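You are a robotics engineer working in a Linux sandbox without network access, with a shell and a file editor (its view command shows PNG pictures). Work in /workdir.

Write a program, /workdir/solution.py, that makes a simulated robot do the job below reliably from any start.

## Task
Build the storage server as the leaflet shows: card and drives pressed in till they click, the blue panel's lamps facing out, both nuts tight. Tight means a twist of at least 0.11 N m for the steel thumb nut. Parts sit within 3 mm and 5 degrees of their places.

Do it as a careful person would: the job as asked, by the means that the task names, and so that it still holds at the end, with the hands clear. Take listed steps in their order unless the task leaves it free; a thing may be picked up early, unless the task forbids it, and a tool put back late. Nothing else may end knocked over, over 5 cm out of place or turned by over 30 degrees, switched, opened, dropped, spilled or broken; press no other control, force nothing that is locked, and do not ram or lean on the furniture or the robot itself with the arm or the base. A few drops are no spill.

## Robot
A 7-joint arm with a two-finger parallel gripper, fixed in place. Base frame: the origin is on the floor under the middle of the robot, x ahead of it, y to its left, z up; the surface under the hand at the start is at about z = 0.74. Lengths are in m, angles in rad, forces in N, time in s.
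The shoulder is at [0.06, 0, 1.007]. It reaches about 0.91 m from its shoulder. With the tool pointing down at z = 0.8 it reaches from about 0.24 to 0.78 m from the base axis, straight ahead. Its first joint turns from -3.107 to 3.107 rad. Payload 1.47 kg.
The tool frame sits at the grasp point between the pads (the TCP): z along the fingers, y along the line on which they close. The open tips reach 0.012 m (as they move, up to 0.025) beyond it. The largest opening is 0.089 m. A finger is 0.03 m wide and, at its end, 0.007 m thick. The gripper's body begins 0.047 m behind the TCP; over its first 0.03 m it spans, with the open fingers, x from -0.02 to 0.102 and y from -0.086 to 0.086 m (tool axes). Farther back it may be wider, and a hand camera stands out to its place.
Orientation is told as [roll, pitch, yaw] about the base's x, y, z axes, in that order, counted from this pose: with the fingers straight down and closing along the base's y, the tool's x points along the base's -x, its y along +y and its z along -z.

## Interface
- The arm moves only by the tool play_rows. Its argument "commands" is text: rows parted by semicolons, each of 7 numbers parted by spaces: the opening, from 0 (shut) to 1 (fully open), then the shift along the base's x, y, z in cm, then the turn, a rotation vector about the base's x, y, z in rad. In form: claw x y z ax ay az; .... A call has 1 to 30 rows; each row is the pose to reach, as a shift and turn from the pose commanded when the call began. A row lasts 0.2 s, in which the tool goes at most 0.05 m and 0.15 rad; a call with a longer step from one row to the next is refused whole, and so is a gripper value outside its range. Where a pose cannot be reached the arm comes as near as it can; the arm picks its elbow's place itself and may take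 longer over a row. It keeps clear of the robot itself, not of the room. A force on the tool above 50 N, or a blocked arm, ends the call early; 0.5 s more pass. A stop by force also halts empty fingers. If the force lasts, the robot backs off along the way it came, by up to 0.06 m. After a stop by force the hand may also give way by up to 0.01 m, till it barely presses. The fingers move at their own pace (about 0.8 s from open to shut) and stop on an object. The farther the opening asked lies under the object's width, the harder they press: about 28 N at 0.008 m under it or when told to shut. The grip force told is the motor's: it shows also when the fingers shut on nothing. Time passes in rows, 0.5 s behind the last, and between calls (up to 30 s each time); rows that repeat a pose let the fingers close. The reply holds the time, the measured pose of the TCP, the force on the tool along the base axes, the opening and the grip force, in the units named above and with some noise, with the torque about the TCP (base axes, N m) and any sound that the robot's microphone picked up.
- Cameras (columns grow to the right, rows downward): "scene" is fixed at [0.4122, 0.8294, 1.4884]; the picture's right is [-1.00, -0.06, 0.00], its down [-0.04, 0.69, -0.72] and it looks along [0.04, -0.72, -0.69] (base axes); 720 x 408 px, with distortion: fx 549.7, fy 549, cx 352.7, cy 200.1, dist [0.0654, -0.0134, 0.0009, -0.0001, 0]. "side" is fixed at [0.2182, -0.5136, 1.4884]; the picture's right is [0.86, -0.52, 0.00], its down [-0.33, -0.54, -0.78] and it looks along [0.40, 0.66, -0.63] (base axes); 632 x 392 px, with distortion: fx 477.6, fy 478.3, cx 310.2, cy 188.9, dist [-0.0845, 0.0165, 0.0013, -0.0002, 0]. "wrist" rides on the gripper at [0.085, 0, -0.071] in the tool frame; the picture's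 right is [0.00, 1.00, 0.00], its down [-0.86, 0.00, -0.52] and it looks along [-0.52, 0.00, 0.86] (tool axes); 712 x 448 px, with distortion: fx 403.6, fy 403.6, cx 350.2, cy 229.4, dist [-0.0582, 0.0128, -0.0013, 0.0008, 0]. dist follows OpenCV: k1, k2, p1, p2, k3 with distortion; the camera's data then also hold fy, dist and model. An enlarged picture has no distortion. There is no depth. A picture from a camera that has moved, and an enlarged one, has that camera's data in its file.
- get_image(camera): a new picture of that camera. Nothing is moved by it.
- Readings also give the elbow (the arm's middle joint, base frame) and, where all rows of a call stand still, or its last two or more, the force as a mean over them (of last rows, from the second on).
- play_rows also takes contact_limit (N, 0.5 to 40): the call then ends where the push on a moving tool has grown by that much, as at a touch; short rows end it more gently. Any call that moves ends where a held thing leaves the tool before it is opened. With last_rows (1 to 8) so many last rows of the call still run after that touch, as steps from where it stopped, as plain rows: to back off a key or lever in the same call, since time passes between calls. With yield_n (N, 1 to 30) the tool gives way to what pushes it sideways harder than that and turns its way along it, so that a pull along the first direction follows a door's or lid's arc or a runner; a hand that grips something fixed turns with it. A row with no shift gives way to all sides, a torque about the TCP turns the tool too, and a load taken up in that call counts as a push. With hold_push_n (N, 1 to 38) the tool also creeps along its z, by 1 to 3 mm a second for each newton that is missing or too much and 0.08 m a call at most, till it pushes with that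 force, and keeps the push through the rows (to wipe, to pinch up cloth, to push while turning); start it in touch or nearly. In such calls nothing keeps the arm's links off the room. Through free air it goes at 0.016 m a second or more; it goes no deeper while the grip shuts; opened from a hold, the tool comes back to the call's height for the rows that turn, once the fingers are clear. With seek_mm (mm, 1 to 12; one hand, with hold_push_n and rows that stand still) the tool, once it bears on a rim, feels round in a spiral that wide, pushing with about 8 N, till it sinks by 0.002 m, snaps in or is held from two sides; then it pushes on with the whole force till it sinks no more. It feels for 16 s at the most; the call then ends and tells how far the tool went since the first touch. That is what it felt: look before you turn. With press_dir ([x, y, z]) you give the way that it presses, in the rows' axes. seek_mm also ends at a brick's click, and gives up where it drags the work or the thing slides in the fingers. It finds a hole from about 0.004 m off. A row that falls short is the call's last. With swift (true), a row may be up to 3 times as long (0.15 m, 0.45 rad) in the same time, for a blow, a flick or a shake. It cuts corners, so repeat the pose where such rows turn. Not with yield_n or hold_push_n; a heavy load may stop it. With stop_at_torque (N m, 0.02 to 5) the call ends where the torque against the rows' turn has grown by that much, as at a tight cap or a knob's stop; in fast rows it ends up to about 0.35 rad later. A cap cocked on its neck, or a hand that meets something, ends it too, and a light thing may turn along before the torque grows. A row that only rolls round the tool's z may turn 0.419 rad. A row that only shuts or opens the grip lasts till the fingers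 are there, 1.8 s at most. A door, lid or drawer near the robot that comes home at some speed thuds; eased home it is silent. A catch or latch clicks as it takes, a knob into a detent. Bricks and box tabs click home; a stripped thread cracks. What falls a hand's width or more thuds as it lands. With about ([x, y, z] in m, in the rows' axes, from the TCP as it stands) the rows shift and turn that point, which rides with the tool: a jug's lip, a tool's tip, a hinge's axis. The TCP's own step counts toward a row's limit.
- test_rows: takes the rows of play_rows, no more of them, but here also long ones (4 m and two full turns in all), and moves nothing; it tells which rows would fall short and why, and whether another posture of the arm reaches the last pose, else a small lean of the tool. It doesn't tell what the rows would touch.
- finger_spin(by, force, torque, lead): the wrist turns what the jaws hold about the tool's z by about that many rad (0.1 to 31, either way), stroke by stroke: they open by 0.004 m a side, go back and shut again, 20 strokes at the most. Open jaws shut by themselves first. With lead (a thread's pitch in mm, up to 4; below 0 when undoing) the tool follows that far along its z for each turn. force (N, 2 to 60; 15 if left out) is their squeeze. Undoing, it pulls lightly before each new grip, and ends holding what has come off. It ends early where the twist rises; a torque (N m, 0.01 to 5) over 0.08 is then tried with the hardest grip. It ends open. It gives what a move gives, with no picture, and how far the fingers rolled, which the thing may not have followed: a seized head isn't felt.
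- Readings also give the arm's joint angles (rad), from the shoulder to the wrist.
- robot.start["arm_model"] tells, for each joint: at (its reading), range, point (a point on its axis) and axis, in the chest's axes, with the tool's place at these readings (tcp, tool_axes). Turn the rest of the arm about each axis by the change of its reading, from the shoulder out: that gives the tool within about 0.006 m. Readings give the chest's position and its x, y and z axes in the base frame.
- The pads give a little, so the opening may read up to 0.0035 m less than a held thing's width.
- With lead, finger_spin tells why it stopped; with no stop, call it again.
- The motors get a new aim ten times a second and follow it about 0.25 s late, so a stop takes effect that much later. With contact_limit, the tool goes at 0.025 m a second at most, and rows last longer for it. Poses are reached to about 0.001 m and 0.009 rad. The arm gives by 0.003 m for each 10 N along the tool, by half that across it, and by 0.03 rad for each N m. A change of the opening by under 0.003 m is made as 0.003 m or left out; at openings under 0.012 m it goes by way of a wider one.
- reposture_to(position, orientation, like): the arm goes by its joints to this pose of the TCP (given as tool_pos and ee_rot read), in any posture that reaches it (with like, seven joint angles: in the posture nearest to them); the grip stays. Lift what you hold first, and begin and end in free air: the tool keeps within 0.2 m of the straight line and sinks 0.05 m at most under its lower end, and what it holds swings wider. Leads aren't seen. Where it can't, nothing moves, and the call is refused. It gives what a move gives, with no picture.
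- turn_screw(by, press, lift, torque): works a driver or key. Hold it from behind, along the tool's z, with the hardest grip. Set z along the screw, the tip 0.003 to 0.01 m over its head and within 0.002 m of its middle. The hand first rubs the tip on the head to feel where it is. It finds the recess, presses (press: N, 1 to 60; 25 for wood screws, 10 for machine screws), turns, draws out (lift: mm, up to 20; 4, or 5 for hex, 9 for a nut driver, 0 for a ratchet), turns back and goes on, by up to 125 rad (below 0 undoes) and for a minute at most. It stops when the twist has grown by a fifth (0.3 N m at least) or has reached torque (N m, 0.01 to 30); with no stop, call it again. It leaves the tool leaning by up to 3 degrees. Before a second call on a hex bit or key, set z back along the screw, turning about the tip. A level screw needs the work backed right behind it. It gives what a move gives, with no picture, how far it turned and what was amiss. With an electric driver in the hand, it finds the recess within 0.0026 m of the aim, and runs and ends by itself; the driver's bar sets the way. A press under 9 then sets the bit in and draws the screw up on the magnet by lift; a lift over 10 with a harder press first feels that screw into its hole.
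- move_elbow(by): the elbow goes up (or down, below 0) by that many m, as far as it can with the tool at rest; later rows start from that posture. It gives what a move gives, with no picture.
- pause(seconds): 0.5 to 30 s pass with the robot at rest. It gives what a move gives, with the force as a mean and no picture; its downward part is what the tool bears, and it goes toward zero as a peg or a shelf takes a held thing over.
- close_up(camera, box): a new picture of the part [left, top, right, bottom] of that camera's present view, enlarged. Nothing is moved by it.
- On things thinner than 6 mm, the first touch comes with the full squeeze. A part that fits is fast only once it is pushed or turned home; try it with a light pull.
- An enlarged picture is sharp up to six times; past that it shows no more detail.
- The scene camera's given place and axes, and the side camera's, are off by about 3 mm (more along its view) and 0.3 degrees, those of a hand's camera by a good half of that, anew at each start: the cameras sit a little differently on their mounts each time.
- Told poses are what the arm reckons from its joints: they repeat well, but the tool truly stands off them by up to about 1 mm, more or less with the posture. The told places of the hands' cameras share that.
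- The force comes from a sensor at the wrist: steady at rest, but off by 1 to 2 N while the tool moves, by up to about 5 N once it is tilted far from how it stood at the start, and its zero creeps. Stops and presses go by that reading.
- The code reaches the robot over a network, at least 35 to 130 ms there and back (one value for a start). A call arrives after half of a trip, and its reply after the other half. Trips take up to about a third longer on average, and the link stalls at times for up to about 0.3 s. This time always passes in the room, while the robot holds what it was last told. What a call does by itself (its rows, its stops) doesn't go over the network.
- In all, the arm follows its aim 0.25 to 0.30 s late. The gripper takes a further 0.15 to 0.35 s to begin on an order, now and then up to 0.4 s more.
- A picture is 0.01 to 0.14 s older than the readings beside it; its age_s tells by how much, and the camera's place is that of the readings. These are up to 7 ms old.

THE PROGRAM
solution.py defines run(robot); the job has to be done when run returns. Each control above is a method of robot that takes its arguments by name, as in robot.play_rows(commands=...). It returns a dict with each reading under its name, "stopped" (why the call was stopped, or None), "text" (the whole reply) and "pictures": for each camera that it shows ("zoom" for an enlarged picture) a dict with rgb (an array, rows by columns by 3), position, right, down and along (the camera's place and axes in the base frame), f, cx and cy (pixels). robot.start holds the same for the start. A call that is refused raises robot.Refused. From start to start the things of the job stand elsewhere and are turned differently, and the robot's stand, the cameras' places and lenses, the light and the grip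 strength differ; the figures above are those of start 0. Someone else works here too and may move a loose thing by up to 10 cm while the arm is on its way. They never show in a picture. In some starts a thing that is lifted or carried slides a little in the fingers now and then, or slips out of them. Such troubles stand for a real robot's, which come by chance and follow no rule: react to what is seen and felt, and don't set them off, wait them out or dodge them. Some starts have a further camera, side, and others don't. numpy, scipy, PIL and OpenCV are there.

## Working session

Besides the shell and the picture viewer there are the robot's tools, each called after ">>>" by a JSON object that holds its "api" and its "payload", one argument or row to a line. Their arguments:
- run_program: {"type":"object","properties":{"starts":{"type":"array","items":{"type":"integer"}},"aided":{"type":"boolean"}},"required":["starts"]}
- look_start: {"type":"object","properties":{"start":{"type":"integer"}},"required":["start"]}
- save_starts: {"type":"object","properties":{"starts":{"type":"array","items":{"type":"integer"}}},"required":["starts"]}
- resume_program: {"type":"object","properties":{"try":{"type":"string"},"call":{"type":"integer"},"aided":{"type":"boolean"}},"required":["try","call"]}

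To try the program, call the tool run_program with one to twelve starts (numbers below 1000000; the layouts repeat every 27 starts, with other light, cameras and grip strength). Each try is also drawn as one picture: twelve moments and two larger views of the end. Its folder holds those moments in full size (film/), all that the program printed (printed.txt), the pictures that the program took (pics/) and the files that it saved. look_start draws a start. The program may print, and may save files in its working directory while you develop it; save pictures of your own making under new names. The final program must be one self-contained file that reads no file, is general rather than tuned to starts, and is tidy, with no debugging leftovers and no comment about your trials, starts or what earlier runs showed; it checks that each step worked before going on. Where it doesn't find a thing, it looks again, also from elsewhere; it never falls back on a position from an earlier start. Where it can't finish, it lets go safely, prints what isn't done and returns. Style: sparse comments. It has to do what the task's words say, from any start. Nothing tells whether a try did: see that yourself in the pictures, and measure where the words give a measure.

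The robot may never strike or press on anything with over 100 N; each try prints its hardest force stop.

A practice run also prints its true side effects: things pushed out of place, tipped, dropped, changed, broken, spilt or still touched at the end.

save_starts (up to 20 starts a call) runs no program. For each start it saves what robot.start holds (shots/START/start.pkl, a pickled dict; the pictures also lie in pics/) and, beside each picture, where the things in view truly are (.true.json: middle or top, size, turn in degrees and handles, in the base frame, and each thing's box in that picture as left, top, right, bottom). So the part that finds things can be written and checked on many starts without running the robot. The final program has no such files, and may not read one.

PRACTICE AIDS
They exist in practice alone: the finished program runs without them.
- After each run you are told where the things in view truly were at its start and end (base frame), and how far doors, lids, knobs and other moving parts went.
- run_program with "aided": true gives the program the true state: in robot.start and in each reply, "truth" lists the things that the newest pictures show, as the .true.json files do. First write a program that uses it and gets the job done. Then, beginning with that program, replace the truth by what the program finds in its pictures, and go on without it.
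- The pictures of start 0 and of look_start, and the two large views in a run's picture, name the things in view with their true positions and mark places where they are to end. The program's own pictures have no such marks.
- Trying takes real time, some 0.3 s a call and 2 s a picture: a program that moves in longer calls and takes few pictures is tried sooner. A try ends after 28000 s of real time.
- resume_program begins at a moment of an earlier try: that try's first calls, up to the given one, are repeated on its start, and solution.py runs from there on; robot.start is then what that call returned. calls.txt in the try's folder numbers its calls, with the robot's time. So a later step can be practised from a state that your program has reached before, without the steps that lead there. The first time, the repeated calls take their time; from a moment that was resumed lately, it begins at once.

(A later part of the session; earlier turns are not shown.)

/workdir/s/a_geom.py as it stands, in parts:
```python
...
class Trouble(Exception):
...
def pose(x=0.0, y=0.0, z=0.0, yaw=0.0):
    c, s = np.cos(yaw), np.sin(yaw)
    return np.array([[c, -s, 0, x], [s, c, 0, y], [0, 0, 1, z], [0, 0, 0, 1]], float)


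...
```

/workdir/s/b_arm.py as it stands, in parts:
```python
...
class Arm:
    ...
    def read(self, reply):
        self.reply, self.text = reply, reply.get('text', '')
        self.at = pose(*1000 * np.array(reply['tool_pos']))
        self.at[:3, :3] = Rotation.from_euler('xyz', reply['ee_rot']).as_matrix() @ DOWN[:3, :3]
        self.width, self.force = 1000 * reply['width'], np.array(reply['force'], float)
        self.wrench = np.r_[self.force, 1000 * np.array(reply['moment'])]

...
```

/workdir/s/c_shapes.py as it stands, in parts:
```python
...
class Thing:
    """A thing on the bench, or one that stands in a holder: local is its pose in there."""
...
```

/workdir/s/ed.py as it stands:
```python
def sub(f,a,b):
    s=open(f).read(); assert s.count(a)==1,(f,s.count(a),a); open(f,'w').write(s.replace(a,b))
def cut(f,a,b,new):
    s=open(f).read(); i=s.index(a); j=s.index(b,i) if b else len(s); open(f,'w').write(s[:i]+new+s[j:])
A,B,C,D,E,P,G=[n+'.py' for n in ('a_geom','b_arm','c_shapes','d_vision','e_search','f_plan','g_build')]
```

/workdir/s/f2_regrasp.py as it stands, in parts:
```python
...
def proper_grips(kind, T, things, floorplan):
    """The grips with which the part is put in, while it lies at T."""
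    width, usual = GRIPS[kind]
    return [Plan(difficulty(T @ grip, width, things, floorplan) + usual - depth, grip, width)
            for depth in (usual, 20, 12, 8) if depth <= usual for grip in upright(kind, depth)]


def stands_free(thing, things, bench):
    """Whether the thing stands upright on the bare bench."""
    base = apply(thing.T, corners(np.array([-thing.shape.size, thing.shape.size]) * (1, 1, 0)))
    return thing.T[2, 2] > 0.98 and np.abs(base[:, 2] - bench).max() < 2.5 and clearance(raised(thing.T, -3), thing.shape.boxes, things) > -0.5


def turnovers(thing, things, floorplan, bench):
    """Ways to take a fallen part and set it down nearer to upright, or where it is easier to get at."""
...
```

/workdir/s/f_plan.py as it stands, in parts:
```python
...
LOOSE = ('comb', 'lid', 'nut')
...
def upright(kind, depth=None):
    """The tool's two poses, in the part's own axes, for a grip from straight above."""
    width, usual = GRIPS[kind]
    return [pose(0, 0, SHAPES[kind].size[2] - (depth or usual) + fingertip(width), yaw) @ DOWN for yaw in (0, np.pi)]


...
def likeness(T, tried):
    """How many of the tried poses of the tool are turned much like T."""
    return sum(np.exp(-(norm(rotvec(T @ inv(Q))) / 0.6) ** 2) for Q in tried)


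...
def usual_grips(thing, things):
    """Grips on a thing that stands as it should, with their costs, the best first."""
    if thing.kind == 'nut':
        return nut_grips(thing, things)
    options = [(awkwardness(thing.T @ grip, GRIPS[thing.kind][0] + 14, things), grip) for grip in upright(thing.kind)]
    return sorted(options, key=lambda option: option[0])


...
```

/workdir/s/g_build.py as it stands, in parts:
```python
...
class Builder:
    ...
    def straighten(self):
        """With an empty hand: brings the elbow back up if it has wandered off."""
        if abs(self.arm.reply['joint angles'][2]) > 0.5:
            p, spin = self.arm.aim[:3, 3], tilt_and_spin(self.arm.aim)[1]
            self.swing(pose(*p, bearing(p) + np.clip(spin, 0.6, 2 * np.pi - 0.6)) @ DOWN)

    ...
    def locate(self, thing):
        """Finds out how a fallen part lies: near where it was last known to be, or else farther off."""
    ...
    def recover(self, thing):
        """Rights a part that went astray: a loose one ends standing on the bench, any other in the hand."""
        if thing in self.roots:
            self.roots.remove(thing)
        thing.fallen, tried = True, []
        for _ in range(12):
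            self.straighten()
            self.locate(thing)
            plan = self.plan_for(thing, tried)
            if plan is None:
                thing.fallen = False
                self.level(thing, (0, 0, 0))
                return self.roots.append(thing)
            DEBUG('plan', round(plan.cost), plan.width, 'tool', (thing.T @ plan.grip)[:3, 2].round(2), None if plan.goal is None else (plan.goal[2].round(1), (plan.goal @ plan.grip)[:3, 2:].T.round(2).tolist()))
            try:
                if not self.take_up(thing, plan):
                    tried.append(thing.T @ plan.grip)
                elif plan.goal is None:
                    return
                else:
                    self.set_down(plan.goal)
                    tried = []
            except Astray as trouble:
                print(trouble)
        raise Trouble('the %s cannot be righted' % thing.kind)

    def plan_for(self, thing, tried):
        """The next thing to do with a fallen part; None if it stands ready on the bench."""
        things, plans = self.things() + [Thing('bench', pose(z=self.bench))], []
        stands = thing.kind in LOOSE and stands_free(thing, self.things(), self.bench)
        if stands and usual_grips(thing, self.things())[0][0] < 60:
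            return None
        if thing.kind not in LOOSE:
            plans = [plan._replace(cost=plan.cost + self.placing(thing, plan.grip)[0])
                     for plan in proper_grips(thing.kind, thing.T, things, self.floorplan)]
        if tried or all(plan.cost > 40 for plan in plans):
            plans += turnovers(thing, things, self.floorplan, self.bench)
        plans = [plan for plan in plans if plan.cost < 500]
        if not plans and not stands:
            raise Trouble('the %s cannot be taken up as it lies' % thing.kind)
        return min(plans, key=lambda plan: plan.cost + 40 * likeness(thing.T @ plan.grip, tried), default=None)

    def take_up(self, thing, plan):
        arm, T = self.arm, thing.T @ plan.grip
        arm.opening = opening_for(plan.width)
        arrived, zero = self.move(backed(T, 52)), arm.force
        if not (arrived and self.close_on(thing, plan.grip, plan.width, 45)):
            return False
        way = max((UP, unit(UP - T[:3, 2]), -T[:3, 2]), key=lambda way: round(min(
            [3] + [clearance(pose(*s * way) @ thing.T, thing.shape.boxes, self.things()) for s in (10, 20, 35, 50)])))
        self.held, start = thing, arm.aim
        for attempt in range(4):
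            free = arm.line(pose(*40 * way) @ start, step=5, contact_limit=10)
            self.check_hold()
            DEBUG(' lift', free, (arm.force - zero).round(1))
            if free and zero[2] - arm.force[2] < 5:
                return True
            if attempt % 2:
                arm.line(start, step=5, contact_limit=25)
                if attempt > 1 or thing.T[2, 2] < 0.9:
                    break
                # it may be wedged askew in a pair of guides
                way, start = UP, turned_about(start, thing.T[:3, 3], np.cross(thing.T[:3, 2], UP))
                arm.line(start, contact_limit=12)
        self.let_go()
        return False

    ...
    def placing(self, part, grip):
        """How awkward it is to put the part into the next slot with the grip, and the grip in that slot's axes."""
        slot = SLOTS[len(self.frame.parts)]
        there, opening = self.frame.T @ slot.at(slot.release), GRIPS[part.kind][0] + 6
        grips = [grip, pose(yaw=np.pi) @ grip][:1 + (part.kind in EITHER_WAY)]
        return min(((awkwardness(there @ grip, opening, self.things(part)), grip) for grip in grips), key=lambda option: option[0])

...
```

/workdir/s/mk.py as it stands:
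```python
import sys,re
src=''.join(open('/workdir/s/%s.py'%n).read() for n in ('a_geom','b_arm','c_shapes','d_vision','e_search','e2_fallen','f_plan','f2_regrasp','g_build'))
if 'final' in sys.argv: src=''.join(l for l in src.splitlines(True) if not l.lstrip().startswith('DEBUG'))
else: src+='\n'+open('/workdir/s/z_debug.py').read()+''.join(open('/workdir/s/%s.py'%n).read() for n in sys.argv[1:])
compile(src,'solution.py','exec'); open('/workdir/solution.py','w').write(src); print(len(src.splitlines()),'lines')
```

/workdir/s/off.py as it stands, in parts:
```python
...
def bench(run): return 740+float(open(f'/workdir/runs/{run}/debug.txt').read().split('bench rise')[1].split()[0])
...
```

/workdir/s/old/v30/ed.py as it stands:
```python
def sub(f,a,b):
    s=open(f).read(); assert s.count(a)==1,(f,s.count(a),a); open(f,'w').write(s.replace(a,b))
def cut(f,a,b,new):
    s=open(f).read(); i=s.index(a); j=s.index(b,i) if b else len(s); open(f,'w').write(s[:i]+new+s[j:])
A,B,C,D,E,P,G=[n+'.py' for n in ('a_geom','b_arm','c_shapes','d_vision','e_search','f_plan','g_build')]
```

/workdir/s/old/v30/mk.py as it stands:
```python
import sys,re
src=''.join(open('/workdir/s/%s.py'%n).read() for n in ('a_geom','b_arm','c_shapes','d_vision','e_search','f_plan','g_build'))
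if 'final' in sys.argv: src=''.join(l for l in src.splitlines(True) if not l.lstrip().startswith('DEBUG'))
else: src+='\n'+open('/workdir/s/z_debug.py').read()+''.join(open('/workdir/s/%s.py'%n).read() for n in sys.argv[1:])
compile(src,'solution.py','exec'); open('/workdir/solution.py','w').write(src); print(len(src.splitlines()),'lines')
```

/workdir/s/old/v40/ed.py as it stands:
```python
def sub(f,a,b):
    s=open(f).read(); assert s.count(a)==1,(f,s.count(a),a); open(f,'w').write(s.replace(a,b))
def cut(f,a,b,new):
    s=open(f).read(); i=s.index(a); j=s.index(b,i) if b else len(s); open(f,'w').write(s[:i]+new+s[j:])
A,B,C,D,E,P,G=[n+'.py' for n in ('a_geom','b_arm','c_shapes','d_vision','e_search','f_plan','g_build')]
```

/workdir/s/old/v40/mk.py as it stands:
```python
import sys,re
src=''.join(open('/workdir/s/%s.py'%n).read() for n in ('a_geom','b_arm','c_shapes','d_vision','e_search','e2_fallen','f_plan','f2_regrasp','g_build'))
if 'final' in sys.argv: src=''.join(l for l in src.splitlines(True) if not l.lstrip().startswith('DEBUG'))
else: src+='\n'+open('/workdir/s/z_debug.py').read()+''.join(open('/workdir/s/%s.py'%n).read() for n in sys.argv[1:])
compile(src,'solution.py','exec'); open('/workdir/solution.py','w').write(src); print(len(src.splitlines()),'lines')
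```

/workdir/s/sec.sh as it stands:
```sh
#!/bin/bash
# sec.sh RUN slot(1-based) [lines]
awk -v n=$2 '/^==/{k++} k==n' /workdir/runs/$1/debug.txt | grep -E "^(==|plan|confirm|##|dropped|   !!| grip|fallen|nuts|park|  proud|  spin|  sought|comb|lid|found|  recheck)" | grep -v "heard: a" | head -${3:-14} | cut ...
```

>>> {"api": "run_program", "payload": {
  "starts": [216,217,218,219,220,221,222,223,224,225,226,227]
}}

```text
start 216: the program ran to its end; ended at 1256 s after 469 calls; force stops 0; side effects: none; picture: runs/044_start216/film.png
truly, at the start (base frame, m): server frame middle [0.692, 0.154, 0.807], turned 0.0 degrees; server fan middle [0.722, 0.406, 0.788], turned -88.0 degrees; dust screen middle [0.725, 0.312, 0.796], turned -88.0 degrees; drive comb middle [0.348, 0.31, 0.748], turned -98.0 degrees; front panel middle [0.655, -0.074, 0.803], turned -89.0 degrees; vented panel middle [0.692, -0.074, 0.803], turned -89.0 degrees; side panel middle [0.729, -0.073, 0.803], turned -89.0 degrees; side panel middle [0.766, -0.073, 0.803], turned -89.0 degrees; server lid middle [0.533, -0.084, 0.754], turned 0.0 degrees; hard drive middle [0.621, 0.422, 0.798], turned -88.0 degrees; hard drive middle [0.623, 0.378, 0.798], turned -88.0 degrees; hard drive middle [0.624, 0.334, 0.798], turned -88.0 degrees; hard drive middle [0.626, 0.29, 0.798], turned -88.0 degrees; controller card middle [0.53, 0.353, 0.777], turned -88.0 degrees; steel thumb nut middle [0.435, -0.051, 0.747], turned 114.0 degrees; steel thumb nut middle [0.5, 0.205, 0.747], turned -40.0 degrees
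truly, at the end (base frame, m): server frame middle [0.651, 0.155, 0.807], turned -1.0 degrees; server fan middle [0.651, 0.202, 0.792], turned -1.0 degrees; dust screen middle [0.651, 0.221, 0.8], turned 0.0 degrees; drive comb middle [0.651, 0.15, 0.854], turned 180.0 degrees; front panel middle [0.651, 0.077, 0.807], turned -1.0 degrees; vented panel middle [0.652, 0.233, 0.807], turned -1.0 degrees; side panel middle [0.711, 0.155, 0.807], turned 89.0 degrees; side panel middle [0.591, 0.156, 0.807], turned 90.0 degrees; server lid middle [0.652, 0.155, 0.878], turned 0.0 degrees; hard drive middle [0.687, 0.148, 0.806], turned -1.0 degrees; hard drive middle [0.663, 0.149, 0.806], turned -1.0 degrees; hard drive middle [0.639, 0.149, 0.806], turned -1.0 degrees; hard drive middle [0.615, 0.149, 0.806], turned -1.0 degrees; controller card middle [0.651, 0.092, 0.784], turned 0.0 degrees; steel thumb nut middle [0.59, 0.077, 0.874], turned -164.0 degrees; steel thumb nut middle [0.712, 0.232, 0.874], turned 25.0 degrees
the screen sticks; trying again
the side panel sticks; trying again
the server is built
END 15 1256.5

start 217: the program ran to its end; ended at 1242 s after 464 calls; force stops 0; side effects: none; picture: runs/044_start217/film.png
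truly, at the start (base frame, m): server frame middle [0.668, 0.099, 0.807], turned -99.0 degrees; server fan middle [0.748, 0.384, 0.788], turned -90.0 degrees; dust screen middle [0.748, 0.29, 0.796], turned -90.0 degrees; drive comb middle [0.382, 0.248, 0.748], turned 114.0 degrees; front panel middle [0.632, -0.137, 0.803], turned -84.0 degrees; vented panel middle [0.669, -0.133, 0.803], turned -84.0 degrees; side panel middle [0.706, -0.13, 0.803], turned -84.0 degrees; side panel middle [0.742, -0.126, 0.803], turned -84.0 degrees; server lid middle [0.417, -0.068, 0.754], turned -164.0 degrees; hard drive middle [0.648, 0.403, 0.798], turned -90.0 degrees; hard drive middle [0.648, 0.359, 0.798], turned -90.0 degrees; hard drive middle [0.648, 0.315, 0.798], turned -90.0 degrees; hard drive middle [0.648, 0.271, 0.798], turned -90.0 degrees; controller card middle [0.554, 0.338, 0.777], turned -90.0 degrees; steel thumb nut middle [0.54, 0.068, 0.747], turned 173.0 degrees; steel thumb nut middle [0.541, 0.005, 0.747], turned 72.0 degrees
truly, at the end (base frame, m): server frame middle [0.649, 0.089, 0.807], turned -99.0 degrees; server fan middle [0.696, 0.081, 0.792], turned -99.0 degrees; dust screen middle [0.715, 0.078, 0.8], turned -99.0 degrees; drive comb middle [0.644, 0.09, 0.854], turned -99.0 degrees; front panel middle [0.572, 0.101, 0.807], turned -99.0 degrees; vented panel middle [0.726, 0.076, 0.807], turned -99.0 degrees; side panel middle [0.639, 0.03, 0.807], turned 171.0 degrees; side panel middle [0.659, 0.148, 0.807], turned 171.0 degrees; server lid middle [0.648, 0.089, 0.878], turned -99.0 degrees; hard drive middle [0.638, 0.054, 0.806], turned -99.0 degrees; hard drive middle [0.641, 0.078, 0.806], turned -99.0 degrees; hard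 drive middle [0.645, 0.101, 0.806], turned -99.0 degrees; hard drive middle [0.649, 0.125, 0.806], turned -99.0 degrees; controller card middle [0.587, 0.098, 0.784], turned -99.0 degrees; steel thumb nut middle [0.581, 0.16, 0.874], turned -83.0 degrees; steel thumb nut middle [0.717, 0.017, 0.874], turned 158.0 degrees
the drive sticks; trying again
the server is built
END 15 1241.7

start 218: the program ran to its end; ended at 1805 s after 680 calls; force stops 0; side effects: none; picture: runs/044_start218/film.png
truly, at the start (base frame, m): server frame middle [0.605, 0.212, 0.807], turned -96.0 degrees; server fan middle [0.675, 0.452, 0.788], turned -93.0 degrees; dust screen middle [0.671, 0.358, 0.796], turned -93.0 degrees; drive comb middle [0.388, 0.181, 0.748], turned -50.0 degrees; front panel middle [0.66, -0.016, 0.803], turned -90.0 degrees; vented panel middle [0.697, -0.016, 0.803], turned -90.0 degrees; side panel middle [0.734, -0.016, 0.803], turned -90.0 degrees; side panel middle [0.771, -0.016, 0.803], turned -90.0 degrees; server lid middle [0.548, -0.018, 0.754], turned 1.0 degrees; hard drive middle [0.576, 0.475, 0.798], turned -93.0 degrees; hard drive middle [0.574, 0.431, 0.798], turned -93.0 degrees; hard drive middle [0.572, 0.387, 0.798], turned -93.0 degrees; hard drive middle [0.57, 0.343, 0.798], turned -93.0 degrees; controller card middle [0.479, 0.413, 0.777], turned -93.0 degrees; steel thumb nut middle [0.458, 0.138, 0.747], turned 114.0 degrees; steel thumb nut middle [0.748, 0.256, 0.747], turned 129.0 degrees
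truly, at the end (base frame, m): server frame middle [0.605, 0.213, 0.807], turned -96.0 degrees; server fan middle [0.652, 0.208, 0.792], turned -96.0 degrees; dust screen middle [0.67, 0.206, 0.8], turned -96.0 degrees; drive comb middle [0.388, 0.181, 0.748], turned -50.0 degrees; front panel middle [0.66, -0.016, 0.803], turned -90.0 degrees; vented panel middle [0.697, -0.016, 0.803], turned -90.0 degrees; side panel middle [0.734, -0.016, 0.803], turned -90.0 degrees; side panel middle [0.771, -0.016, 0.803], turned -90.0 degrees; server lid middle [0.548, -0.018, 0.754], turned 1.0 degrees; hard drive middle [0.31, 0.395, 0.79], turned 180.0 degrees; hard drive middle [0.597, 0.201, 0.806], turned -96.0 degrees; hard drive middle [0.6, 0.225, 0.806], turned -96.0 degrees; hard drive middle [0.602, 0.249, 0.806], turned -96.0 degrees; controller card middle [0.542, 0.219, 0.784], turned -96.0 degrees; steel thumb nut middle [0.458, 0.138, 0.747], turned 114.0 degrees; steel thumb nut middle [0.332, 0.509, 0.747], turned 43.0 degrees
the nut slipped out of the fingers
the drive slipped out of the fingers
stopped: the drive cannot be righted - not done: drive, comb, front panel, vented panel, side panel, side panel, lid, nut, nut
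END 6 1804.9

start 219: the program ran to its end; ended at 1234 s after 469 calls; force stops 0; side effects: none; picture: runs/044_start219/film.png
truly, at the start (base frame, m): server frame middle [0.685, 0.091, 0.807], turned 177.0 degrees; server fan middle [0.686, 0.354, 0.788], turned -94.0 degrees; dust screen middle [0.68, 0.26, 0.796], turned -94.0 degrees; drive comb middle [0.514, 0.137, 0.748], turned -141.0 degrees; front panel middle [0.706, -0.127, 0.803], turned -93.0 degrees; vented panel middle [0.743, -0.129, 0.803], turned -93.0 degrees; side panel middle [0.78, -0.131, 0.803], turned -93.0 degrees; side panel middle [0.817, -0.133, 0.803], turned -93.0 degrees; server lid middle [0.591, -0.125, 0.754], turned 0.0 degrees; hard drive middle [0.587, 0.379, 0.798], turned -94.0 degrees; hard drive middle [0.584, 0.335, 0.798], turned -94.0 degrees; hard drive middle [0.582, 0.291, 0.798], turned -94.0 degrees; hard drive middle [0.579, 0.248, 0.798], turned -94.0 degrees; controller card middle [0.49, 0.319, 0.777], turned -94.0 degrees; steel thumb nut middle [0.536, 0.0, 0.747], turned -69.0 degrees; steel thumb nut middle [0.469, 0.04, 0.747], turned -147.0 degrees
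truly, at the end (base frame, m): server frame middle [0.664, 0.091, 0.807], turned 177.0 degrees; server fan middle [0.661, 0.044, 0.792], turned 176.0 degrees; dust screen middle [0.66, 0.025, 0.8], turned 177.0 degrees; drive comb middle [0.665, 0.096, 0.854], turned 176.0 degrees; front panel middle [0.669, 0.168, 0.807], turned 177.0 degrees; vented panel middle [0.659, 0.013, 0.807], turned 177.0 degrees; side panel middle [0.604, 0.095, 0.807], turned 87.0 degrees; side panel middle [0.723, 0.088, 0.807], turned -93.0 degrees; server lid middle [0.664, 0.091, 0.878], turned -4.0 degrees; hard drive middle [0.628, 0.099, 0.806], turned 177.0 degrees; hard drive middle [0.652, 0.098, 0.806], turned 177.0 degrees; hard drive middle [0.676, 0.096, 0.806], turned 177.0 degrees; hard drive middle [0.7, 0.095, 0.806], turned 177.0 degrees; controller card middle [0.668, 0.154, 0.784], turned 176.0 degrees; steel thumb nut middle [0.599, 0.017, 0.874], turned -82.0 degrees; steel thumb nut middle [0.728, 0.165, 0.874], turned -63.0 degrees
the server is built
END 15 1233.5

start 220: the program ran to its end; ended at 1457 s after 543 calls; force stops 0; side effects: none; picture: runs/044_start220/film.png
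truly, at the start (base frame, m): server frame middle [0.652, 0.127, 0.807], turned -1.0 degrees; server fan middle [0.71, 0.384, 0.788], turned -94.0 degrees; dust screen middle [0.703, 0.29, 0.796], turned -94.0 degrees; drive comb middle [0.39, 0.206, 0.748], turned 115.0 degrees; front panel middle [0.661, -0.113, 0.803], turned -90.0 degrees; vented panel middle [0.698, -0.113, 0.803], turned -90.0 degrees; side panel middle [0.735, -0.113, 0.803], turned -90.0 degrees; side panel middle [0.772, -0.112, 0.803], turned -90.0 degrees; server lid middle [0.549, -0.069, 0.754], turned 9.0 degrees; hard drive middle [0.611, 0.41, 0.798], turned -94.0 degrees; hard drive middle [0.608, 0.366, 0.798], turned -94.0 degrees; hard drive middle [0.605, 0.322, 0.798], turned -94.0 degrees; hard drive middle [0.601, 0.278, 0.798], turned -94.0 degrees; controller card middle [0.513, 0.351, 0.777], turned -94.0 degrees; steel thumb nut middle [0.513, 0.119, 0.747], turned 101.0 degrees; steel thumb nut middle [0.468, 0.116, 0.747], turned -27.0 degrees
truly, at the end (base frame, m): server frame middle [0.652, 0.127, 0.807], turned -1.0 degrees; server fan middle [0.652, 0.174, 0.792], turned -1.0 degrees; dust screen middle [0.652, 0.193, 0.8], turned -1.0 degrees; drive comb middle [0.651, 0.121, 0.854], turned 179.0 degrees; front panel middle [0.651, 0.049, 0.807], turned -1.0 degrees; vented panel middle [0.653, 0.205, 0.807], turned -1.0 degrees; side panel middle [0.712, 0.127, 0.807], turned 89.0 degrees; side panel middle [0.592, 0.128, 0.807], turned -91.0 degrees; server lid middle [0.652, 0.127, 0.878], turned 179.0 degrees; hard drive middle [0.688, 0.121, 0.806], turned -1.0 degrees; hard drive middle [0.664, 0.121, 0.806], turned -1.0 degrees; hard drive middle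 [0.64, 0.121, 0.806], turned -1.0 degrees; hard drive middle [0.616, 0.121, 0.806], turned -1.0 degrees; controller card middle [0.651, 0.064, 0.784], turned -1.0 degrees; steel thumb nut middle [0.713, 0.204, 0.874], turned -62.0 degrees; steel thumb nut middle [0.591, 0.049, 0.874], turned -89.0 degrees
the card slipped out of the fingers
the comb sticks; trying again
the server is built
END 15 1456.5

start 221: the program ran to its end; ended at 1200 s after 449 calls; force stops 0; side effects: none; picture: runs/044_start221/film.png
truly, at the start (base frame, m): server frame middle [0.665, 0.024, 0.807], turned -100.0 degrees; server fan middle [0.737, 0.305, 0.788], turned -90.0 degrees; dust screen middle [0.737, 0.211, 0.796], turned -90.0 degrees; drive comb middle [0.474, 0.007, 0.748], turned 33.0 degrees; front panel middle [0.659, -0.167, 0.803], turned -92.0 degrees; vented panel middle [0.696, -0.168, 0.803], turned -92.0 degrees; side panel middle [0.733, -0.169, 0.803], turned -92.0 degrees; side panel middle [0.77, -0.17, 0.803], turned -92.0 degrees; server lid middle [0.479, -0.175, 0.754], turned 57.0 degrees; hard drive middle [0.637, 0.324, 0.798], turned -90.0 degrees; hard drive middle [0.637, 0.28, 0.798], turned -90.0 degrees; hard drive middle [0.637, 0.236, 0.798], turned -90.0 degrees; hard drive middle [0.638, 0.192, 0.798], turned -90.0 degrees; controller card middle [0.543, 0.257, 0.777], turned -90.0 degrees; steel thumb nut middle [0.487, 0.116, 0.747], turned -96.0 degrees; steel thumb nut middle [0.384, 0.053, 0.747], turned -17.0 degrees
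truly, at the end (base frame, m): server frame middle [0.649, 0.026, 0.807], turned -100.0 degrees; server fan middle [0.696, 0.018, 0.792], turned -99.0 degrees; dust screen middle [0.715, 0.015, 0.8], turned -100.0 degrees; drive comb middle [0.643, 0.027, 0.854], turned -99.0 degrees; front panel middle [0.573, 0.04, 0.807], turned -100.0 degrees; vented panel middle [0.726, 0.012, 0.807], turned -100.0 degrees; side panel middle [0.64, -0.033, 0.807], turned 170.0 degrees; side panel middle [0.659, 0.085, 0.807], turned 170.0 degrees; server lid middle [0.649, 0.026, 0.878], turned 80.0 degrees; hard drive middle [0.637, -0.008, 0.806], turned -100.0 degrees; hard drive middle [0.642, 0.015, 0.806], turned -100.0 degrees; hard drive middle [0.646, 0.039, 0.806], turned -100.0 degrees; hard drive middle [0.65, 0.063, 0.806], turned -100.0 degrees; controller card middle [0.588, 0.037, 0.784], turned -100.0 degrees; steel thumb nut middle [0.716, -0.046, 0.874], turned -42.0 degrees; steel thumb nut middle [0.583, 0.098, 0.874], turned 54.0 degrees
the fan sticks; trying again
the fan sticks; trying again
the fan sticks; trying again
looking for the nut
the server is built
END 15 1199.6

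start 222: the program ran to its end; ended at 1248 s after 453 calls; force stops 0; side effects: none; picture: runs/044_start222/film.png
truly, at the start (base frame, m): server frame middle [0.551, 0.048, 0.807], turned 6.0 degrees; server fan middle [0.71, 0.311, 0.788], turned -94.0 degrees; dust screen middle [0.704, 0.217, 0.796], turned -94.0 degrees; drive comb middle [0.343, 0.107, 0.748], turned 33.0 degrees; front panel middle [0.662, -0.165, 0.803], turned -90.0 degrees; vented panel middle [0.699, -0.165, 0.803], turned -90.0 degrees; side panel middle [0.736, -0.165, 0.803], turned -90.0 degrees; side panel middle [0.773, -0.165, 0.803], turned -90.0 degrees; server lid middle [0.526, -0.174, 0.754], turned 0.0 degrees; hard drive middle [0.611, 0.336, 0.798], turned -94.0 degrees; hard drive middle [0.608, 0.292, 0.798], turned -94.0 degrees; hard drive middle [0.606, 0.248, 0.798], turned -94.0 degrees; hard drive middle [0.603, 0.204, 0.798], turned -94.0 degrees; controller card middle [0.513, 0.276, 0.777], turned -94.0 degrees; steel thumb nut middle [0.415, 0.0, 0.747], turned -131.0 degrees; steel thumb nut middle [0.418, -0.141, 0.747], turned 0.0 degrees
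truly, at the end (base frame, m): server frame middle [0.551, 0.048, 0.807], turned 6.0 degrees; server fan middle [0.546, 0.095, 0.792], turned 6.0 degrees; dust screen middle [0.544, 0.114, 0.8], turned 6.0 degrees; drive comb middle [0.552, 0.042, 0.854], turned 6.0 degrees; front panel middle [0.559, -0.03, 0.807], turned 6.0 degrees; vented panel middle [0.543, 0.125, 0.807], turned 6.0 degrees; side panel middle [0.611, 0.055, 0.807], turned -84.0 degrees; side panel middle [0.492, 0.041, 0.807], turned 96.0 degrees; server lid middle [0.552, 0.047, 0.878], turned -174.0 degrees; hard drive middle [0.588, 0.046, 0.806], turned 6.0 degrees; hard drive middle [0.564, 0.043, 0.806], turned 6.0 degrees; hard drive middle [0.54, 0.041, 0.806], turned 6.0 degrees; hard drive middle [0.516, 0.038, 0.806], turned 6.0 degrees; controller card middle [0.558, -0.015, 0.784], turned 6.0 degrees; steel thumb nut middle [0.5, -0.036, 0.874], turned -14.0 degrees; steel thumb nut middle [0.603, 0.132, 0.874], turned 96.0 degrees
the server is built
END 15 1248.2

start 223: the program ran to its end; ended at 1302 s after 478 calls; force stops 0; side effects: none; picture: runs/044_start223/film.png
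truly, at the start (base frame, m): server frame middle [0.667, 0.037, 0.807], turned -76.0 degrees; server fan middle [0.744, 0.308, 0.788], turned -92.0 degrees; dust screen middle [0.74, 0.214, 0.796], turned -92.0 degrees; drive comb middle [0.478, 0.257, 0.748], turned 84.0 degrees; front panel middle [0.705, -0.165, 0.803], turned -89.0 degrees; vented panel middle [0.742, -0.164, 0.803], turned -89.0 degrees; side panel middle [0.779, -0.163, 0.803], turned -89.0 degrees; side panel middle [0.816, -0.163, 0.803], turned -89.0 degrees; server lid middle [0.577, -0.171, 0.754], turned 6.0 degrees; hard drive middle [0.645, 0.331, 0.798], turned -92.0 degrees; hard drive middle [0.643, 0.287, 0.798], turned -92.0 degrees; hard drive middle [0.641, 0.243, 0.798], turned -92.0 degrees; hard drive middle [0.639, 0.199, 0.798], turned -92.0 degrees; controller card middle [0.548, 0.269, 0.777], turned -92.0 degrees; steel thumb nut middle [0.54, 0.025, 0.747], turned -170.0 degrees; steel thumb nut middle [0.452, 0.072, 0.747], turned -147.0 degrees
truly, at the end (base frame, m): server frame middle [0.652, 0.04, 0.807], turned -76.0 degrees; server fan middle [0.698, 0.052, 0.792], turned -76.0 degrees; dust screen middle [0.716, 0.057, 0.8], turned -76.0 degrees; drive comb middle [0.646, 0.038, 0.854], turned -76.0 degrees; front panel middle [0.576, 0.021, 0.807], turned -76.0 degrees; vented panel middle [0.727, 0.058, 0.807], turned -76.0 degrees; side panel middle [0.666, -0.018, 0.807], turned -166.0 degrees; side panel middle [0.637, 0.099, 0.807], turned -166.0 degrees; server lid middle [0.652, 0.04, 0.878], turned 104.0 degrees; hard drive middle [0.654, 0.004, 0.806], turned -76.0 degrees; hard drive middle [0.649, 0.027, 0.806], turned -76.0 degrees; hard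 drive middle [0.643, 0.05, 0.806], turned -76.0 degrees; hard drive middle [0.637, 0.074, 0.806], turned -76.0 degrees; controller card middle [0.59, 0.025, 0.784], turned -76.0 degrees; steel thumb nut middle [0.742, 0.001, 0.874], turned -93.0 degrees; steel thumb nut middle [0.562, 0.08, 0.874], turned -95.0 degrees
the server is built
END 15 1302.2

start 224: the program ran to its end; ended at 1177 s after 435 calls; force stops 0; side effects: none; picture: runs/044_start224/film.png
truly, at the start (base frame, m): server frame middle [0.651, 0.166, 0.807], turned -87.0 degrees; server fan middle [0.675, 0.401, 0.788], turned -94.0 degrees; dust screen middle [0.669, 0.307, 0.796], turned -94.0 degrees; drive comb middle [0.438, 0.225, 0.748], turned -175.0 degrees; front panel middle [0.639, -0.117, 0.803], turned -97.0 degrees; vented panel middle [0.676, -0.122, 0.803], turned -97.0 degrees; side panel middle [0.712, -0.127, 0.803], turned -97.0 degrees; side panel middle [0.749, -0.132, 0.803], turned -97.0 degrees; server lid middle [0.349, 0.066, 0.754], turned -143.0 degrees; hard drive middle [0.577, 0.426, 0.798], turned -94.0 degrees; hard drive middle [0.574, 0.382, 0.798], turned -94.0 degrees; hard drive middle [0.571, 0.338, 0.798], turned -94.0 degrees; hard drive middle [0.568, 0.295, 0.798], turned -94.0 degrees; controller card middle [0.479, 0.367, 0.777], turned -94.0 degrees; steel thumb nut middle [0.56, -0.025, 0.747], turned -89.0 degrees; steel thumb nut middle [0.42, 0.277, 0.747], turned -29.0 degrees
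truly, at the end (base frame, m): server frame middle [0.63, 0.167, 0.807], turned -87.0 degrees; server fan middle [0.677, 0.169, 0.792], turned -87.0 degrees; dust screen middle [0.696, 0.17, 0.8], turned -87.0 degrees; drive comb middle [0.624, 0.166, 0.854], turned 93.0 degrees; front panel middle [0.553, 0.163, 0.807], turned -87.0 degrees; vented panel middle [0.708, 0.17, 0.807], turned -87.0 degrees; side panel middle [0.633, 0.107, 0.807], turned -177.0 degrees; side panel middle [0.627, 0.227, 0.807], turned -177.0 degrees; server lid middle [0.631, 0.167, 0.878], turned -87.0 degrees; hard drive middle [0.626, 0.131, 0.806], turned -87.0 degrees; hard drive middle [0.625, 0.154, 0.806], turned -87.0 degrees; hard drive middle [0.624, 0.178, 0.806], turned -87.0 degrees; hard drive middle [0.622, 0.202, 0.806], turned -87.0 degrees; controller card middle [0.567, 0.164, 0.784], turned -88.0 degrees; steel thumb nut middle [0.711, 0.111, 0.874], turned 9.0 degrees; steel thumb nut middle [0.549, 0.223, 0.874], turned 19.0 degrees
the server is built
END 15 1177.4

start 225: the program ran to its end; ended at 1106 s after 413 calls; force stops 0; side effects: none; picture: runs/044_start225/film.png
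truly, at the start (base frame, m): server frame middle [0.669, 0.049, 0.807], turned -98.0 degrees; server fan middle [0.686, 0.315, 0.788], turned -94.0 degrees; dust screen middle [0.68, 0.221, 0.796], turned -94.0 degrees; drive comb middle [0.43, 0.1, 0.748], turned -85.0 degrees; front panel middle [0.662, -0.165, 0.803], turned -90.0 degrees; vented panel middle [0.699, -0.165, 0.803], turned -90.0 degrees; side panel middle [0.736, -0.165, 0.803], turned -90.0 degrees; side panel middle [0.773, -0.165, 0.803], turned -90.0 degrees; server lid middle [0.458, -0.142, 0.754], turned 85.0 degrees; hard drive middle [0.588, 0.34, 0.798], turned -94.0 degrees; hard drive middle [0.585, 0.296, 0.798], turned -94.0 degrees; hard drive middle [0.582, 0.252, 0.798], turned -94.0 degrees; hard drive middle [0.579, 0.209, 0.798], turned -94.0 degrees; controller card middle [0.49, 0.281, 0.777], turned -94.0 degrees; steel thumb nut middle [0.583, -0.135, 0.747], turned 43.0 degrees; steel thumb nut middle [0.409, 0.265, 0.747], turned 148.0 degrees
truly, at the end (base frame, m): server frame middle [0.651, 0.048, 0.807], turned -98.0 degrees; server fan middle [0.697, 0.042, 0.792], turned -98.0 degrees; dust screen middle [0.716, 0.038, 0.8], turned -98.0 degrees; drive comb middle [0.645, 0.049, 0.854], turned 82.0 degrees; front panel middle [0.574, 0.06, 0.807], turned -98.0 degrees; vented panel middle [0.728, 0.037, 0.807], turned -98.0 degrees; side panel middle [0.642, -0.011, 0.807], turned 172.0 degrees; side panel middle [0.66, 0.107, 0.807], turned 172.0 degrees; server lid middle [0.651, 0.048, 0.878], turned 82.0 degrees; hard drive middle [0.64, 0.013, 0.806], turned -98.0 degrees; hard drive middle [0.643, 0.037, 0.806], turned -98.0 degrees; hard drive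 middle [0.647, 0.061, 0.806], turned -98.0 degrees; hard drive middle [0.65, 0.085, 0.806], turned -98.0 degrees; controller card middle [0.588, 0.057, 0.784], turned -98.0 degrees; steel thumb nut middle [0.719, -0.023, 0.874], turned 44.0 degrees; steel thumb nut middle [0.582, 0.119, 0.874], turned -176.0 degrees
the server is built
END 15 1105.9

start 226: the program ran to its end; ended at 1210 s after 459 calls; force stops 0; side effects: none; picture: runs/044_start226/film.png
truly, at the start (base frame, m): server frame middle [0.208, -0.564, 0.807], turned 171.0 degrees; server fan middle [0.447, -0.681, 0.788], turned -179.0 degrees; dust screen middle [0.353, -0.682, 0.796], turned -179.0 degrees; drive comb middle [0.151, -0.282, 0.748], turned -49.0 degrees; front panel middle [-0.015, -0.612, 0.803], turned 180.0 degrees; vented panel middle [-0.015, -0.649, 0.803], turned 180.0 degrees; side panel middle [-0.015, -0.686, 0.803], turned -180.0 degrees; side panel middle [-0.015, -0.723, 0.803], turned 180.0 degrees; server lid middle [-0.008, -0.417, 0.754], turned -25.0 degrees; hard drive middle [0.465, -0.58, 0.798], turned -179.0 degrees; hard drive middle [0.421, -0.581, 0.798], turned -179.0 degrees; hard drive middle [0.377, -0.581, 0.798], turned -179.0 degrees; hard drive middle [0.333, -0.582, 0.798], turned -179.0 degrees; controller card middle [0.398, -0.487, 0.777], turned -179.0 degrees; steel thumb nut middle [0.1, -0.64, 0.747], turned -41.0 degrees; steel thumb nut middle [0.01, -0.567, 0.747], turned 7.0 degrees
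truly, at the end (base frame, m): server frame middle [0.208, -0.564, 0.807], turned 171.0 degrees; server fan middle [0.2, -0.61, 0.792], turned 171.0 degrees; dust screen middle [0.197, -0.629, 0.8], turned 171.0 degrees; drive comb middle [0.208, -0.558, 0.854], turned -8.0 degrees; front panel middle [0.22, -0.487, 0.807], turned 171.0 degrees; vented panel middle [0.196, -0.641, 0.807], turned 171.0 degrees; side panel middle [0.148, -0.554, 0.807], turned 81.0 degrees; side panel middle [0.266, -0.573, 0.807], turned 81.0 degrees; server lid middle [0.208, -0.564, 0.878], turned -9.0 degrees; hard drive middle [0.173, -0.552, 0.806], turned 171.0 degrees; hard drive middle [0.197, -0.556, 0.806], turned 171.0 degrees; hard drive middle [0.22, -0.559, 0.806], turned 171.0 degrees; hard drive middle [0.244, -0.563, 0.806], turned 171.0 degrees; controller card middle [0.217, -0.501, 0.784], turned 171.0 degrees; steel thumb nut middle [0.136, -0.632, 0.874], turned 28.0 degrees; steel thumb nut middle [0.279, -0.495, 0.874], turned 88.0 degrees
the server is built
END 15 1210.4

start 227: the program ran to its end; ended at 1275 s after 462 calls; force stops 0; side effects: none; picture: runs/044_start227/film.png
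truly, at the start (base frame, m): server frame middle [0.628, 0.126, 0.807], turned -100.0 degrees; server fan middle [0.657, 0.416, 0.788], turned -76.0 degrees; dust screen middle [0.679, 0.325, 0.796], turned -76.0 degrees; drive comb middle [0.416, 0.02, 0.748], turned 112.0 degrees; front panel middle [0.662, -0.065, 0.803], turned -90.0 degrees; vented panel middle [0.699, -0.065, 0.803], turned -90.0 degrees; side panel middle [0.736, -0.065, 0.803], turned -90.0 degrees; side panel middle [0.773, -0.065, 0.803], turned -90.0 degrees; server lid middle [0.55, -0.065, 0.754], turned 0.0 degrees; hard drive middle [0.555, 0.411, 0.798], turned -76.0 degrees; hard drive middle [0.566, 0.368, 0.798], turned -76.0 degrees; hard drive middle [0.576, 0.325, 0.798], turned -76.0 degrees; hard drive middle [0.587, 0.283, 0.798], turned -76.0 degrees; controller card middle [0.48, 0.325, 0.777], turned -76.0 degrees; steel thumb nut middle [0.759, 0.142, 0.747], turned 159.0 degrees; steel thumb nut middle [0.501, 0.144, 0.747], turned 97.0 degrees
truly, at the end (base frame, m): server frame middle [0.628, 0.126, 0.807], turned -100.0 degrees; server fan middle [0.674, 0.118, 0.792], turned -100.0 degrees; dust screen middle [0.693, 0.115, 0.8], turned -100.0 degrees; front panel middle [0.55, 0.14, 0.807], turned -100.0 degrees; vented panel middle [0.704, 0.113, 0.807], turned -100.0 degrees; side panel middle [0.617, 0.067, 0.807], turned 170.0 degrees; side panel middle [0.637, 0.186, 0.807], turned 170.0 degrees; server lid middle [0.627, 0.127, 0.878], turned -100.0 degrees; hard drive middle [0.616, 0.092, 0.806], turned -100.0 degrees; hard drive middle [0.62, 0.115, 0.806], turned -100.0 degrees; hard drive middle [0.624, 0.139, 0.806], turned -100.0 degrees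; hard drive middle [0.628, 0.163, 0.806], turned -100.0 degrees; controller card middle [0.565, 0.137, 0.784], turned -100.0 degrees; steel thumb nut middle [0.561, 0.198, 0.874], turned -119.0 degrees; steel thumb nut middle [0.694, 0.054, 0.874], turned 122.0 degrees; panel holder middle [0.699, -0.056, 0.754], turned -90.0 degrees
missed the lid
looking for the lid
the server is built
END 15 1274.9
```

```bash
cd /workdir; awk '/^== drive/{n++} n==4' runs/044_start218/debug.txt | grep -v recheck | cut -c1-200 | head -70; s/sec.sh 044_start227 13 30 200
```

```text
== drive 842.6
  sight drive rack 0.45 [ 0.1 -0.3 -0.4] [ 2. -3.  1.]
 grip drive 9.2 27.6 [0.1 0.1 0.4] [-2.  0. -2.] [ 0.1  0.3 -0.4] slack 47 [-0.03  0.82]
   !! 858.0 ['heard: thud', 'stopped in row 7: the held thing left the tool; the commanded pose is now the measured one'] [ 542.  443. 1007.] w 0.0
## the drive slipped out of the fingers
fallen drive [542. 443. 739.] [(0.61, ([567., 439., 769.])), (0.61, ([567., 439., 769.])), (0.5, ([664., 454., 768.]))]
confirm 0.49 [-0.01 -1.   -0.01] [616.4 446.8 767.9]
roomiest 108.0
plan 71 70.0 tool [ 0.16  0.04 -0.99] (([ -0. ,  -1. ,   0. , 743.7]), [[0.17, 0.0, -0.98], [304.8, 394.35, 760.67]])
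 grip drive 70.0 26.2 [ 0.1 -0.2  0.1] [ 0.  1. -2.] [-0.3  0.   0. ] slack 42 [-0.48  0.36]
 lift True [-0.2 -0.2 -1.5]
## swing [ 299.  394. 1029.] [299. 394. 797.]
fallen drive [304. 394. 739.] [(0.63, ([253., 395., 743.])), (0.63, ([253., 395., 743.])), (0.63, ([253., 395., 743.]))]
confirm 0.45 [-0. -1.  0.] [303.4 394.7 743.8]
roomiest 108.0
plan 21 70.0 tool [-0.5   0.   -0.87] (([  0.,   0.,   1., 739.]), [[0.87, 0.0, -0.5], [290.27, 394.35, 791.02]])
 grip drive 70.0 25.8 [-0.4 -0.1 -0.3] [-2.  1. -2.] [ 0.1 -0.6  0.4] slack 177 [-0.17  0.5 ]
 lift True [ 0.1  0.1 -1.4]
fallen drive [310. 394. 739.] [(0.54, ([308., 396., 738.])), (0.54, ([308., 396., 738.])), (0.54, ([308., 396., 738.]))]
confirm 0.5 [-0.  0.  1.] [308.3 395.3 789.2]
roomiest 108.0
plan 11 70.0 tool [-0.5   0.   -0.87] (([  0.,   0.,   1., 739.]), [[-0.5, -0.0, -0.87], [319.34, 394.35, 789.44]])
 grip drive 70.0 25.8 [-0.1 -0.1  0.7] [0. 3. 0.] [ 0.2 -0.7  0.2] slack 167 [-0.73  0.33]
 lift True [-0.3  0.  -1.4]
## swing [ 320.  380. 1029.] [337. 394. 820.]
fallen drive [310. 394. 739.] [(0.54, ([310., 395., 738.])), (0.54, ([310., 395., 738.])), (0.54, ([310., 395., 738.]))]
confirm 0.49 [-0.  0.  1.] [309.7 394.8 790. ]
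roomiest 108.0
plan 11 70.0 tool [-0.5   0.   -0.87] (([  0.,   0.,   1., 739.]), [[-0.5, -0.0, -0.87], [319.34, 394.35, 789.44]])
 grip drive 70.0 26.3 [0.2 0.  0. ] [-3.  1. -1.] [ 0.1 -0.3  0.6] slack 167 [-0.15  0.53]
 lift True [ 0.2  0.1 -0.9]
fallen drive [310. 394. 739.] [(0.53, ([310., 396., 738.])), (0.53, ([310., 396., 738.])), (0.53, ([310., 396., 738.]))]
confirm 0.49 [-0.  0.  1.] [309.6 395.3 789.9]
roomiest 108.0
plan 11 70.0 tool [-0.5   0.   -0.87] (([  0.,   0.,   1., 739.]), [[-0.5, -0.0, -0.87], [319.34, 394.35, 789.44]])
 grip drive 70.0 26.1 [-0.4 -0.2  0.4] [ 4. -1.  1.] [ 0.1 -0.6  0.4] slack 167 [-0.14  0.53]
 lift True [-0.2 -0.1 -1.4]
fallen drive [310. 394. 739.] [(0.54, ([309., 396., 738.])), (0.54, ([309., 396., 738.])), (0.54, ([309., 396., 738.]))]
confirm 0.49 [-0.  0.  1.] [309.4 395.  789.4]
roomiest 108.0
plan 11 70.0 tool [-0.5   0.   -0.87] (([  0.,   0.,   1., 739.]), [[-0.5, -0.0, -0.87], [319.34, 394.35, 789.44]])
 grip drive 70.0 26.9 [-0.4 -0.8 -0.1] [1. 0. 4.] [-0.3 -0.6  0.4] slack 167 [-0.12  0.54]
 lift True [ 0.   0.1 -1.6]
fallen drive [310. 394. 739.] [(0.54, ([310., 395., 738.])), (0.54, ([310., 395., 738.])), (0.53, ([310., 395., 738.]))]
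confirm 0.49 [-0.  0.  1.] [309.8 394.  789.2]
roomiest 108.0
plan 11 70.0 tool [-0.5   0.   -0.87] (([  0.,   0.,   1., 739.]), [[-0.5, -0.0, -0.87], [319.34, 394.35, 789.44]])
 grip drive 70.0 25.9 [0.3 0.6 0.5] [-0.  1. -2.] [ 0.2 -0.4  0.5] slack 167 [-0.12  0.54]
 lift True [ 0.1  0.5 -1.2]
fallen drive [310. 394. 739.] [(0.54, ([310., 395., 738.])), (0.54, ([310., 395., 738.])), (0.54, ([310., 395., 738.]))]
confirm 0.51 [-0.  0.  1.] [310.  394.6 789.9]
roomiest 108.0
plan 11 70.0 tool [-0.5   0.   -0.87] (([  0.,   0.,   1., 739.]), [[-0.5, -0.0, -0.87], [319.34, 394.35, 789.44]])
 grip drive 70.0 26.2 [-0.7  0.2  0.1] [3. 4. 1.] [ 0.6 -1.2  0.8] slack 166 [-0.11  0.54]
 lift True [-0.1 -0.1 -1.5]
fallen drive [310. 394. 739.] [(0.54, ([310., 396., 738.])), (0.54, ([310., 396., 738.])), (0.54, ([310., 396., 738.]))]
confirm 0.49 [-0.  0.  1.] [309.5 395.  789.6]
roomiest 108.0
plan 11 70.0 tool [-0.5   0.   -0.87] (([  0.,   0.,   1., 739.]), [[-0.5, -0.0, -0.87], [319.34, 394.35, 789.44]])
 grip drive 70.0 26.4 [-0.   0.4  0.4] [-2. -3. -5.] [ 0.9 -0.7  1.1] slack 167 [-0.1   0.54]
 lift True [ 0.3 -0.2 -1.5]
fallen drive [310. 394. 739.] [(0.52, ([310., 395., 739.])), (0.52, ([310., 395., 738.])), (0.52, ([310., 395., 739.]))]
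confirm 0.49 [-0.  0.  1.] [309.6 394.4 789.5]
roomiest 108.0
plan 11 70.0 tool [-0.5   0.   -0.87] (([  0.,   0.,   1., 739.]), [[-0.5, -0.0, -0.87], [319.34, 394.35, 789.44]])
 grip drive 70.0 26.1 [ 0.6 -0.4 -0.1] [-1.  1.  2.] [ 0.7 -1.8  1.3] slack 167 [-0.09  0.55]
 lift True [-0.1  0.2 -1.4]
fallen drive [310. 394. 739.] [(0.53, ([310., 395., 738.])), (0.53, ([310., 395., 738.])), (0.53, ([310., 395., 738.]))]
confirm 0.49 [-0.  0.  1.] [310.3 394.9 789.5]
roomiest 108.0
== lid 756.2
 grip lid 0.0 23.4 [-0.3  0.   0.4] [ 2. -3. -3.] [-0.3  0.7  0. ] slack 228 [-0.31  1.28]
## missed the lid
## looking for the lid
lid [0.57, 0.18, 0.14, 0.08]
found again lid [-95.   4.   0.]
 grip lid 13.6 28.2 [ 0.  -0.6  0.1] [ 0. -2.  4.] [-2.5  0.6  4.3] slack 322 [-0.37 -1.84]
  proud 0.6
```

```bash
cd /workdir/s; cat > /tmp/e.py <<'EOF'
exec(open('ed.py').read())
sub(G,"""        for _ in range(12):
            self.straighten()
            self.locate(thing)
            plan = self.plan_for(thing, tried)""","""        for number in range(12):
            self.straighten()
            self.locate(thing)
            plan = self.plan_for(thing, tried, 40 + 10 * number)""")
cut(G,"    def plan_for(self, thing, tried):","    def take_up(self, thing, plan):",'''    def plan_for(self, thing, tried, good_enough):
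        """The next thing to do with a fallen part; None if it stands ready on the bench."""
        def cost(plan):
            return plan.cost + 40 * likeness(thing.T @ plan.grip, tried)

        things, plans = self.things() + [Thing('bench', pose(z=self.bench))], []
        stands = thing.kind in LOOSE and stands_free(thing, self.things(), self.bench)
        if stands and usual_grips(thing, self.things())[0][0] < good_enough + 20:
            return None
        if thing.kind not in LOOSE:
            least = min(self.placing(thing, grip)[0] for grip in upright(thing.kind))
            plans = [plan._replace(cost=plan.cost + self.placing(thing, plan.grip)[0] - least)
                     for plan in proper_grips(thing.kind, thing.T, things, self.floorplan)]
        if all(cost(plan) > good_enough for plan in plans):
            plans += turnovers(thing, things, self.floorplan, self.bench)
        plans = [plan for plan in plans if plan.cost < 500]
        if not plans and not stands:
            raise Trouble('the %s cannot be taken up as it lies' % thing.kind)
        return min(plans, key=cost, default=None)

''')
EOF
python3 /tmp/e.py; python3 mk.py; grep -A12 "^== lid" ../runs/044_start227/debug.txt | head; grep -c . ../runs/044_*/debug.txt | head -3; grep -h "leant\|blocked\|move stopped" ../runs/044_*/debug.txt | cut -c1-200
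```

```text
2091 lines
== lid 756.2
  sight lid 0.52 [-0.1 -0.  -0. ] [0. 0. 0.]
 grip lid 0.0 23.4 [-0.3  0.   0.4] [ 2. -3. -3.] [-0.3  0.7  0. ] slack 228 [-0.31  1.28]
## missed the lid
  sight lid 0.12 [ 8.8  5.1 -0. ] [-0. -0. -9.]
## looking for the lid
lid [0.57, 0.18, 0.14, 0.08]
found again lid [-95.   4.   0.]
  sight lid 0.6 [0.3 0.2 0. ] [ 0.  0. -1.]
 grip lid 13.6 28.2 [ 0.  -0.6  0.1] [ 0. -2.  4.] [-2.5  0.6  4.3] slack 322 [-0.37 -1.84]
../runs/044_start216/debug.txt:197
../runs/044_start217/debug.txt:184
../runs/044_start218/debug.txt:228
## move stopped [ 460.  382. 1029.] [455. 391. 849.]
```

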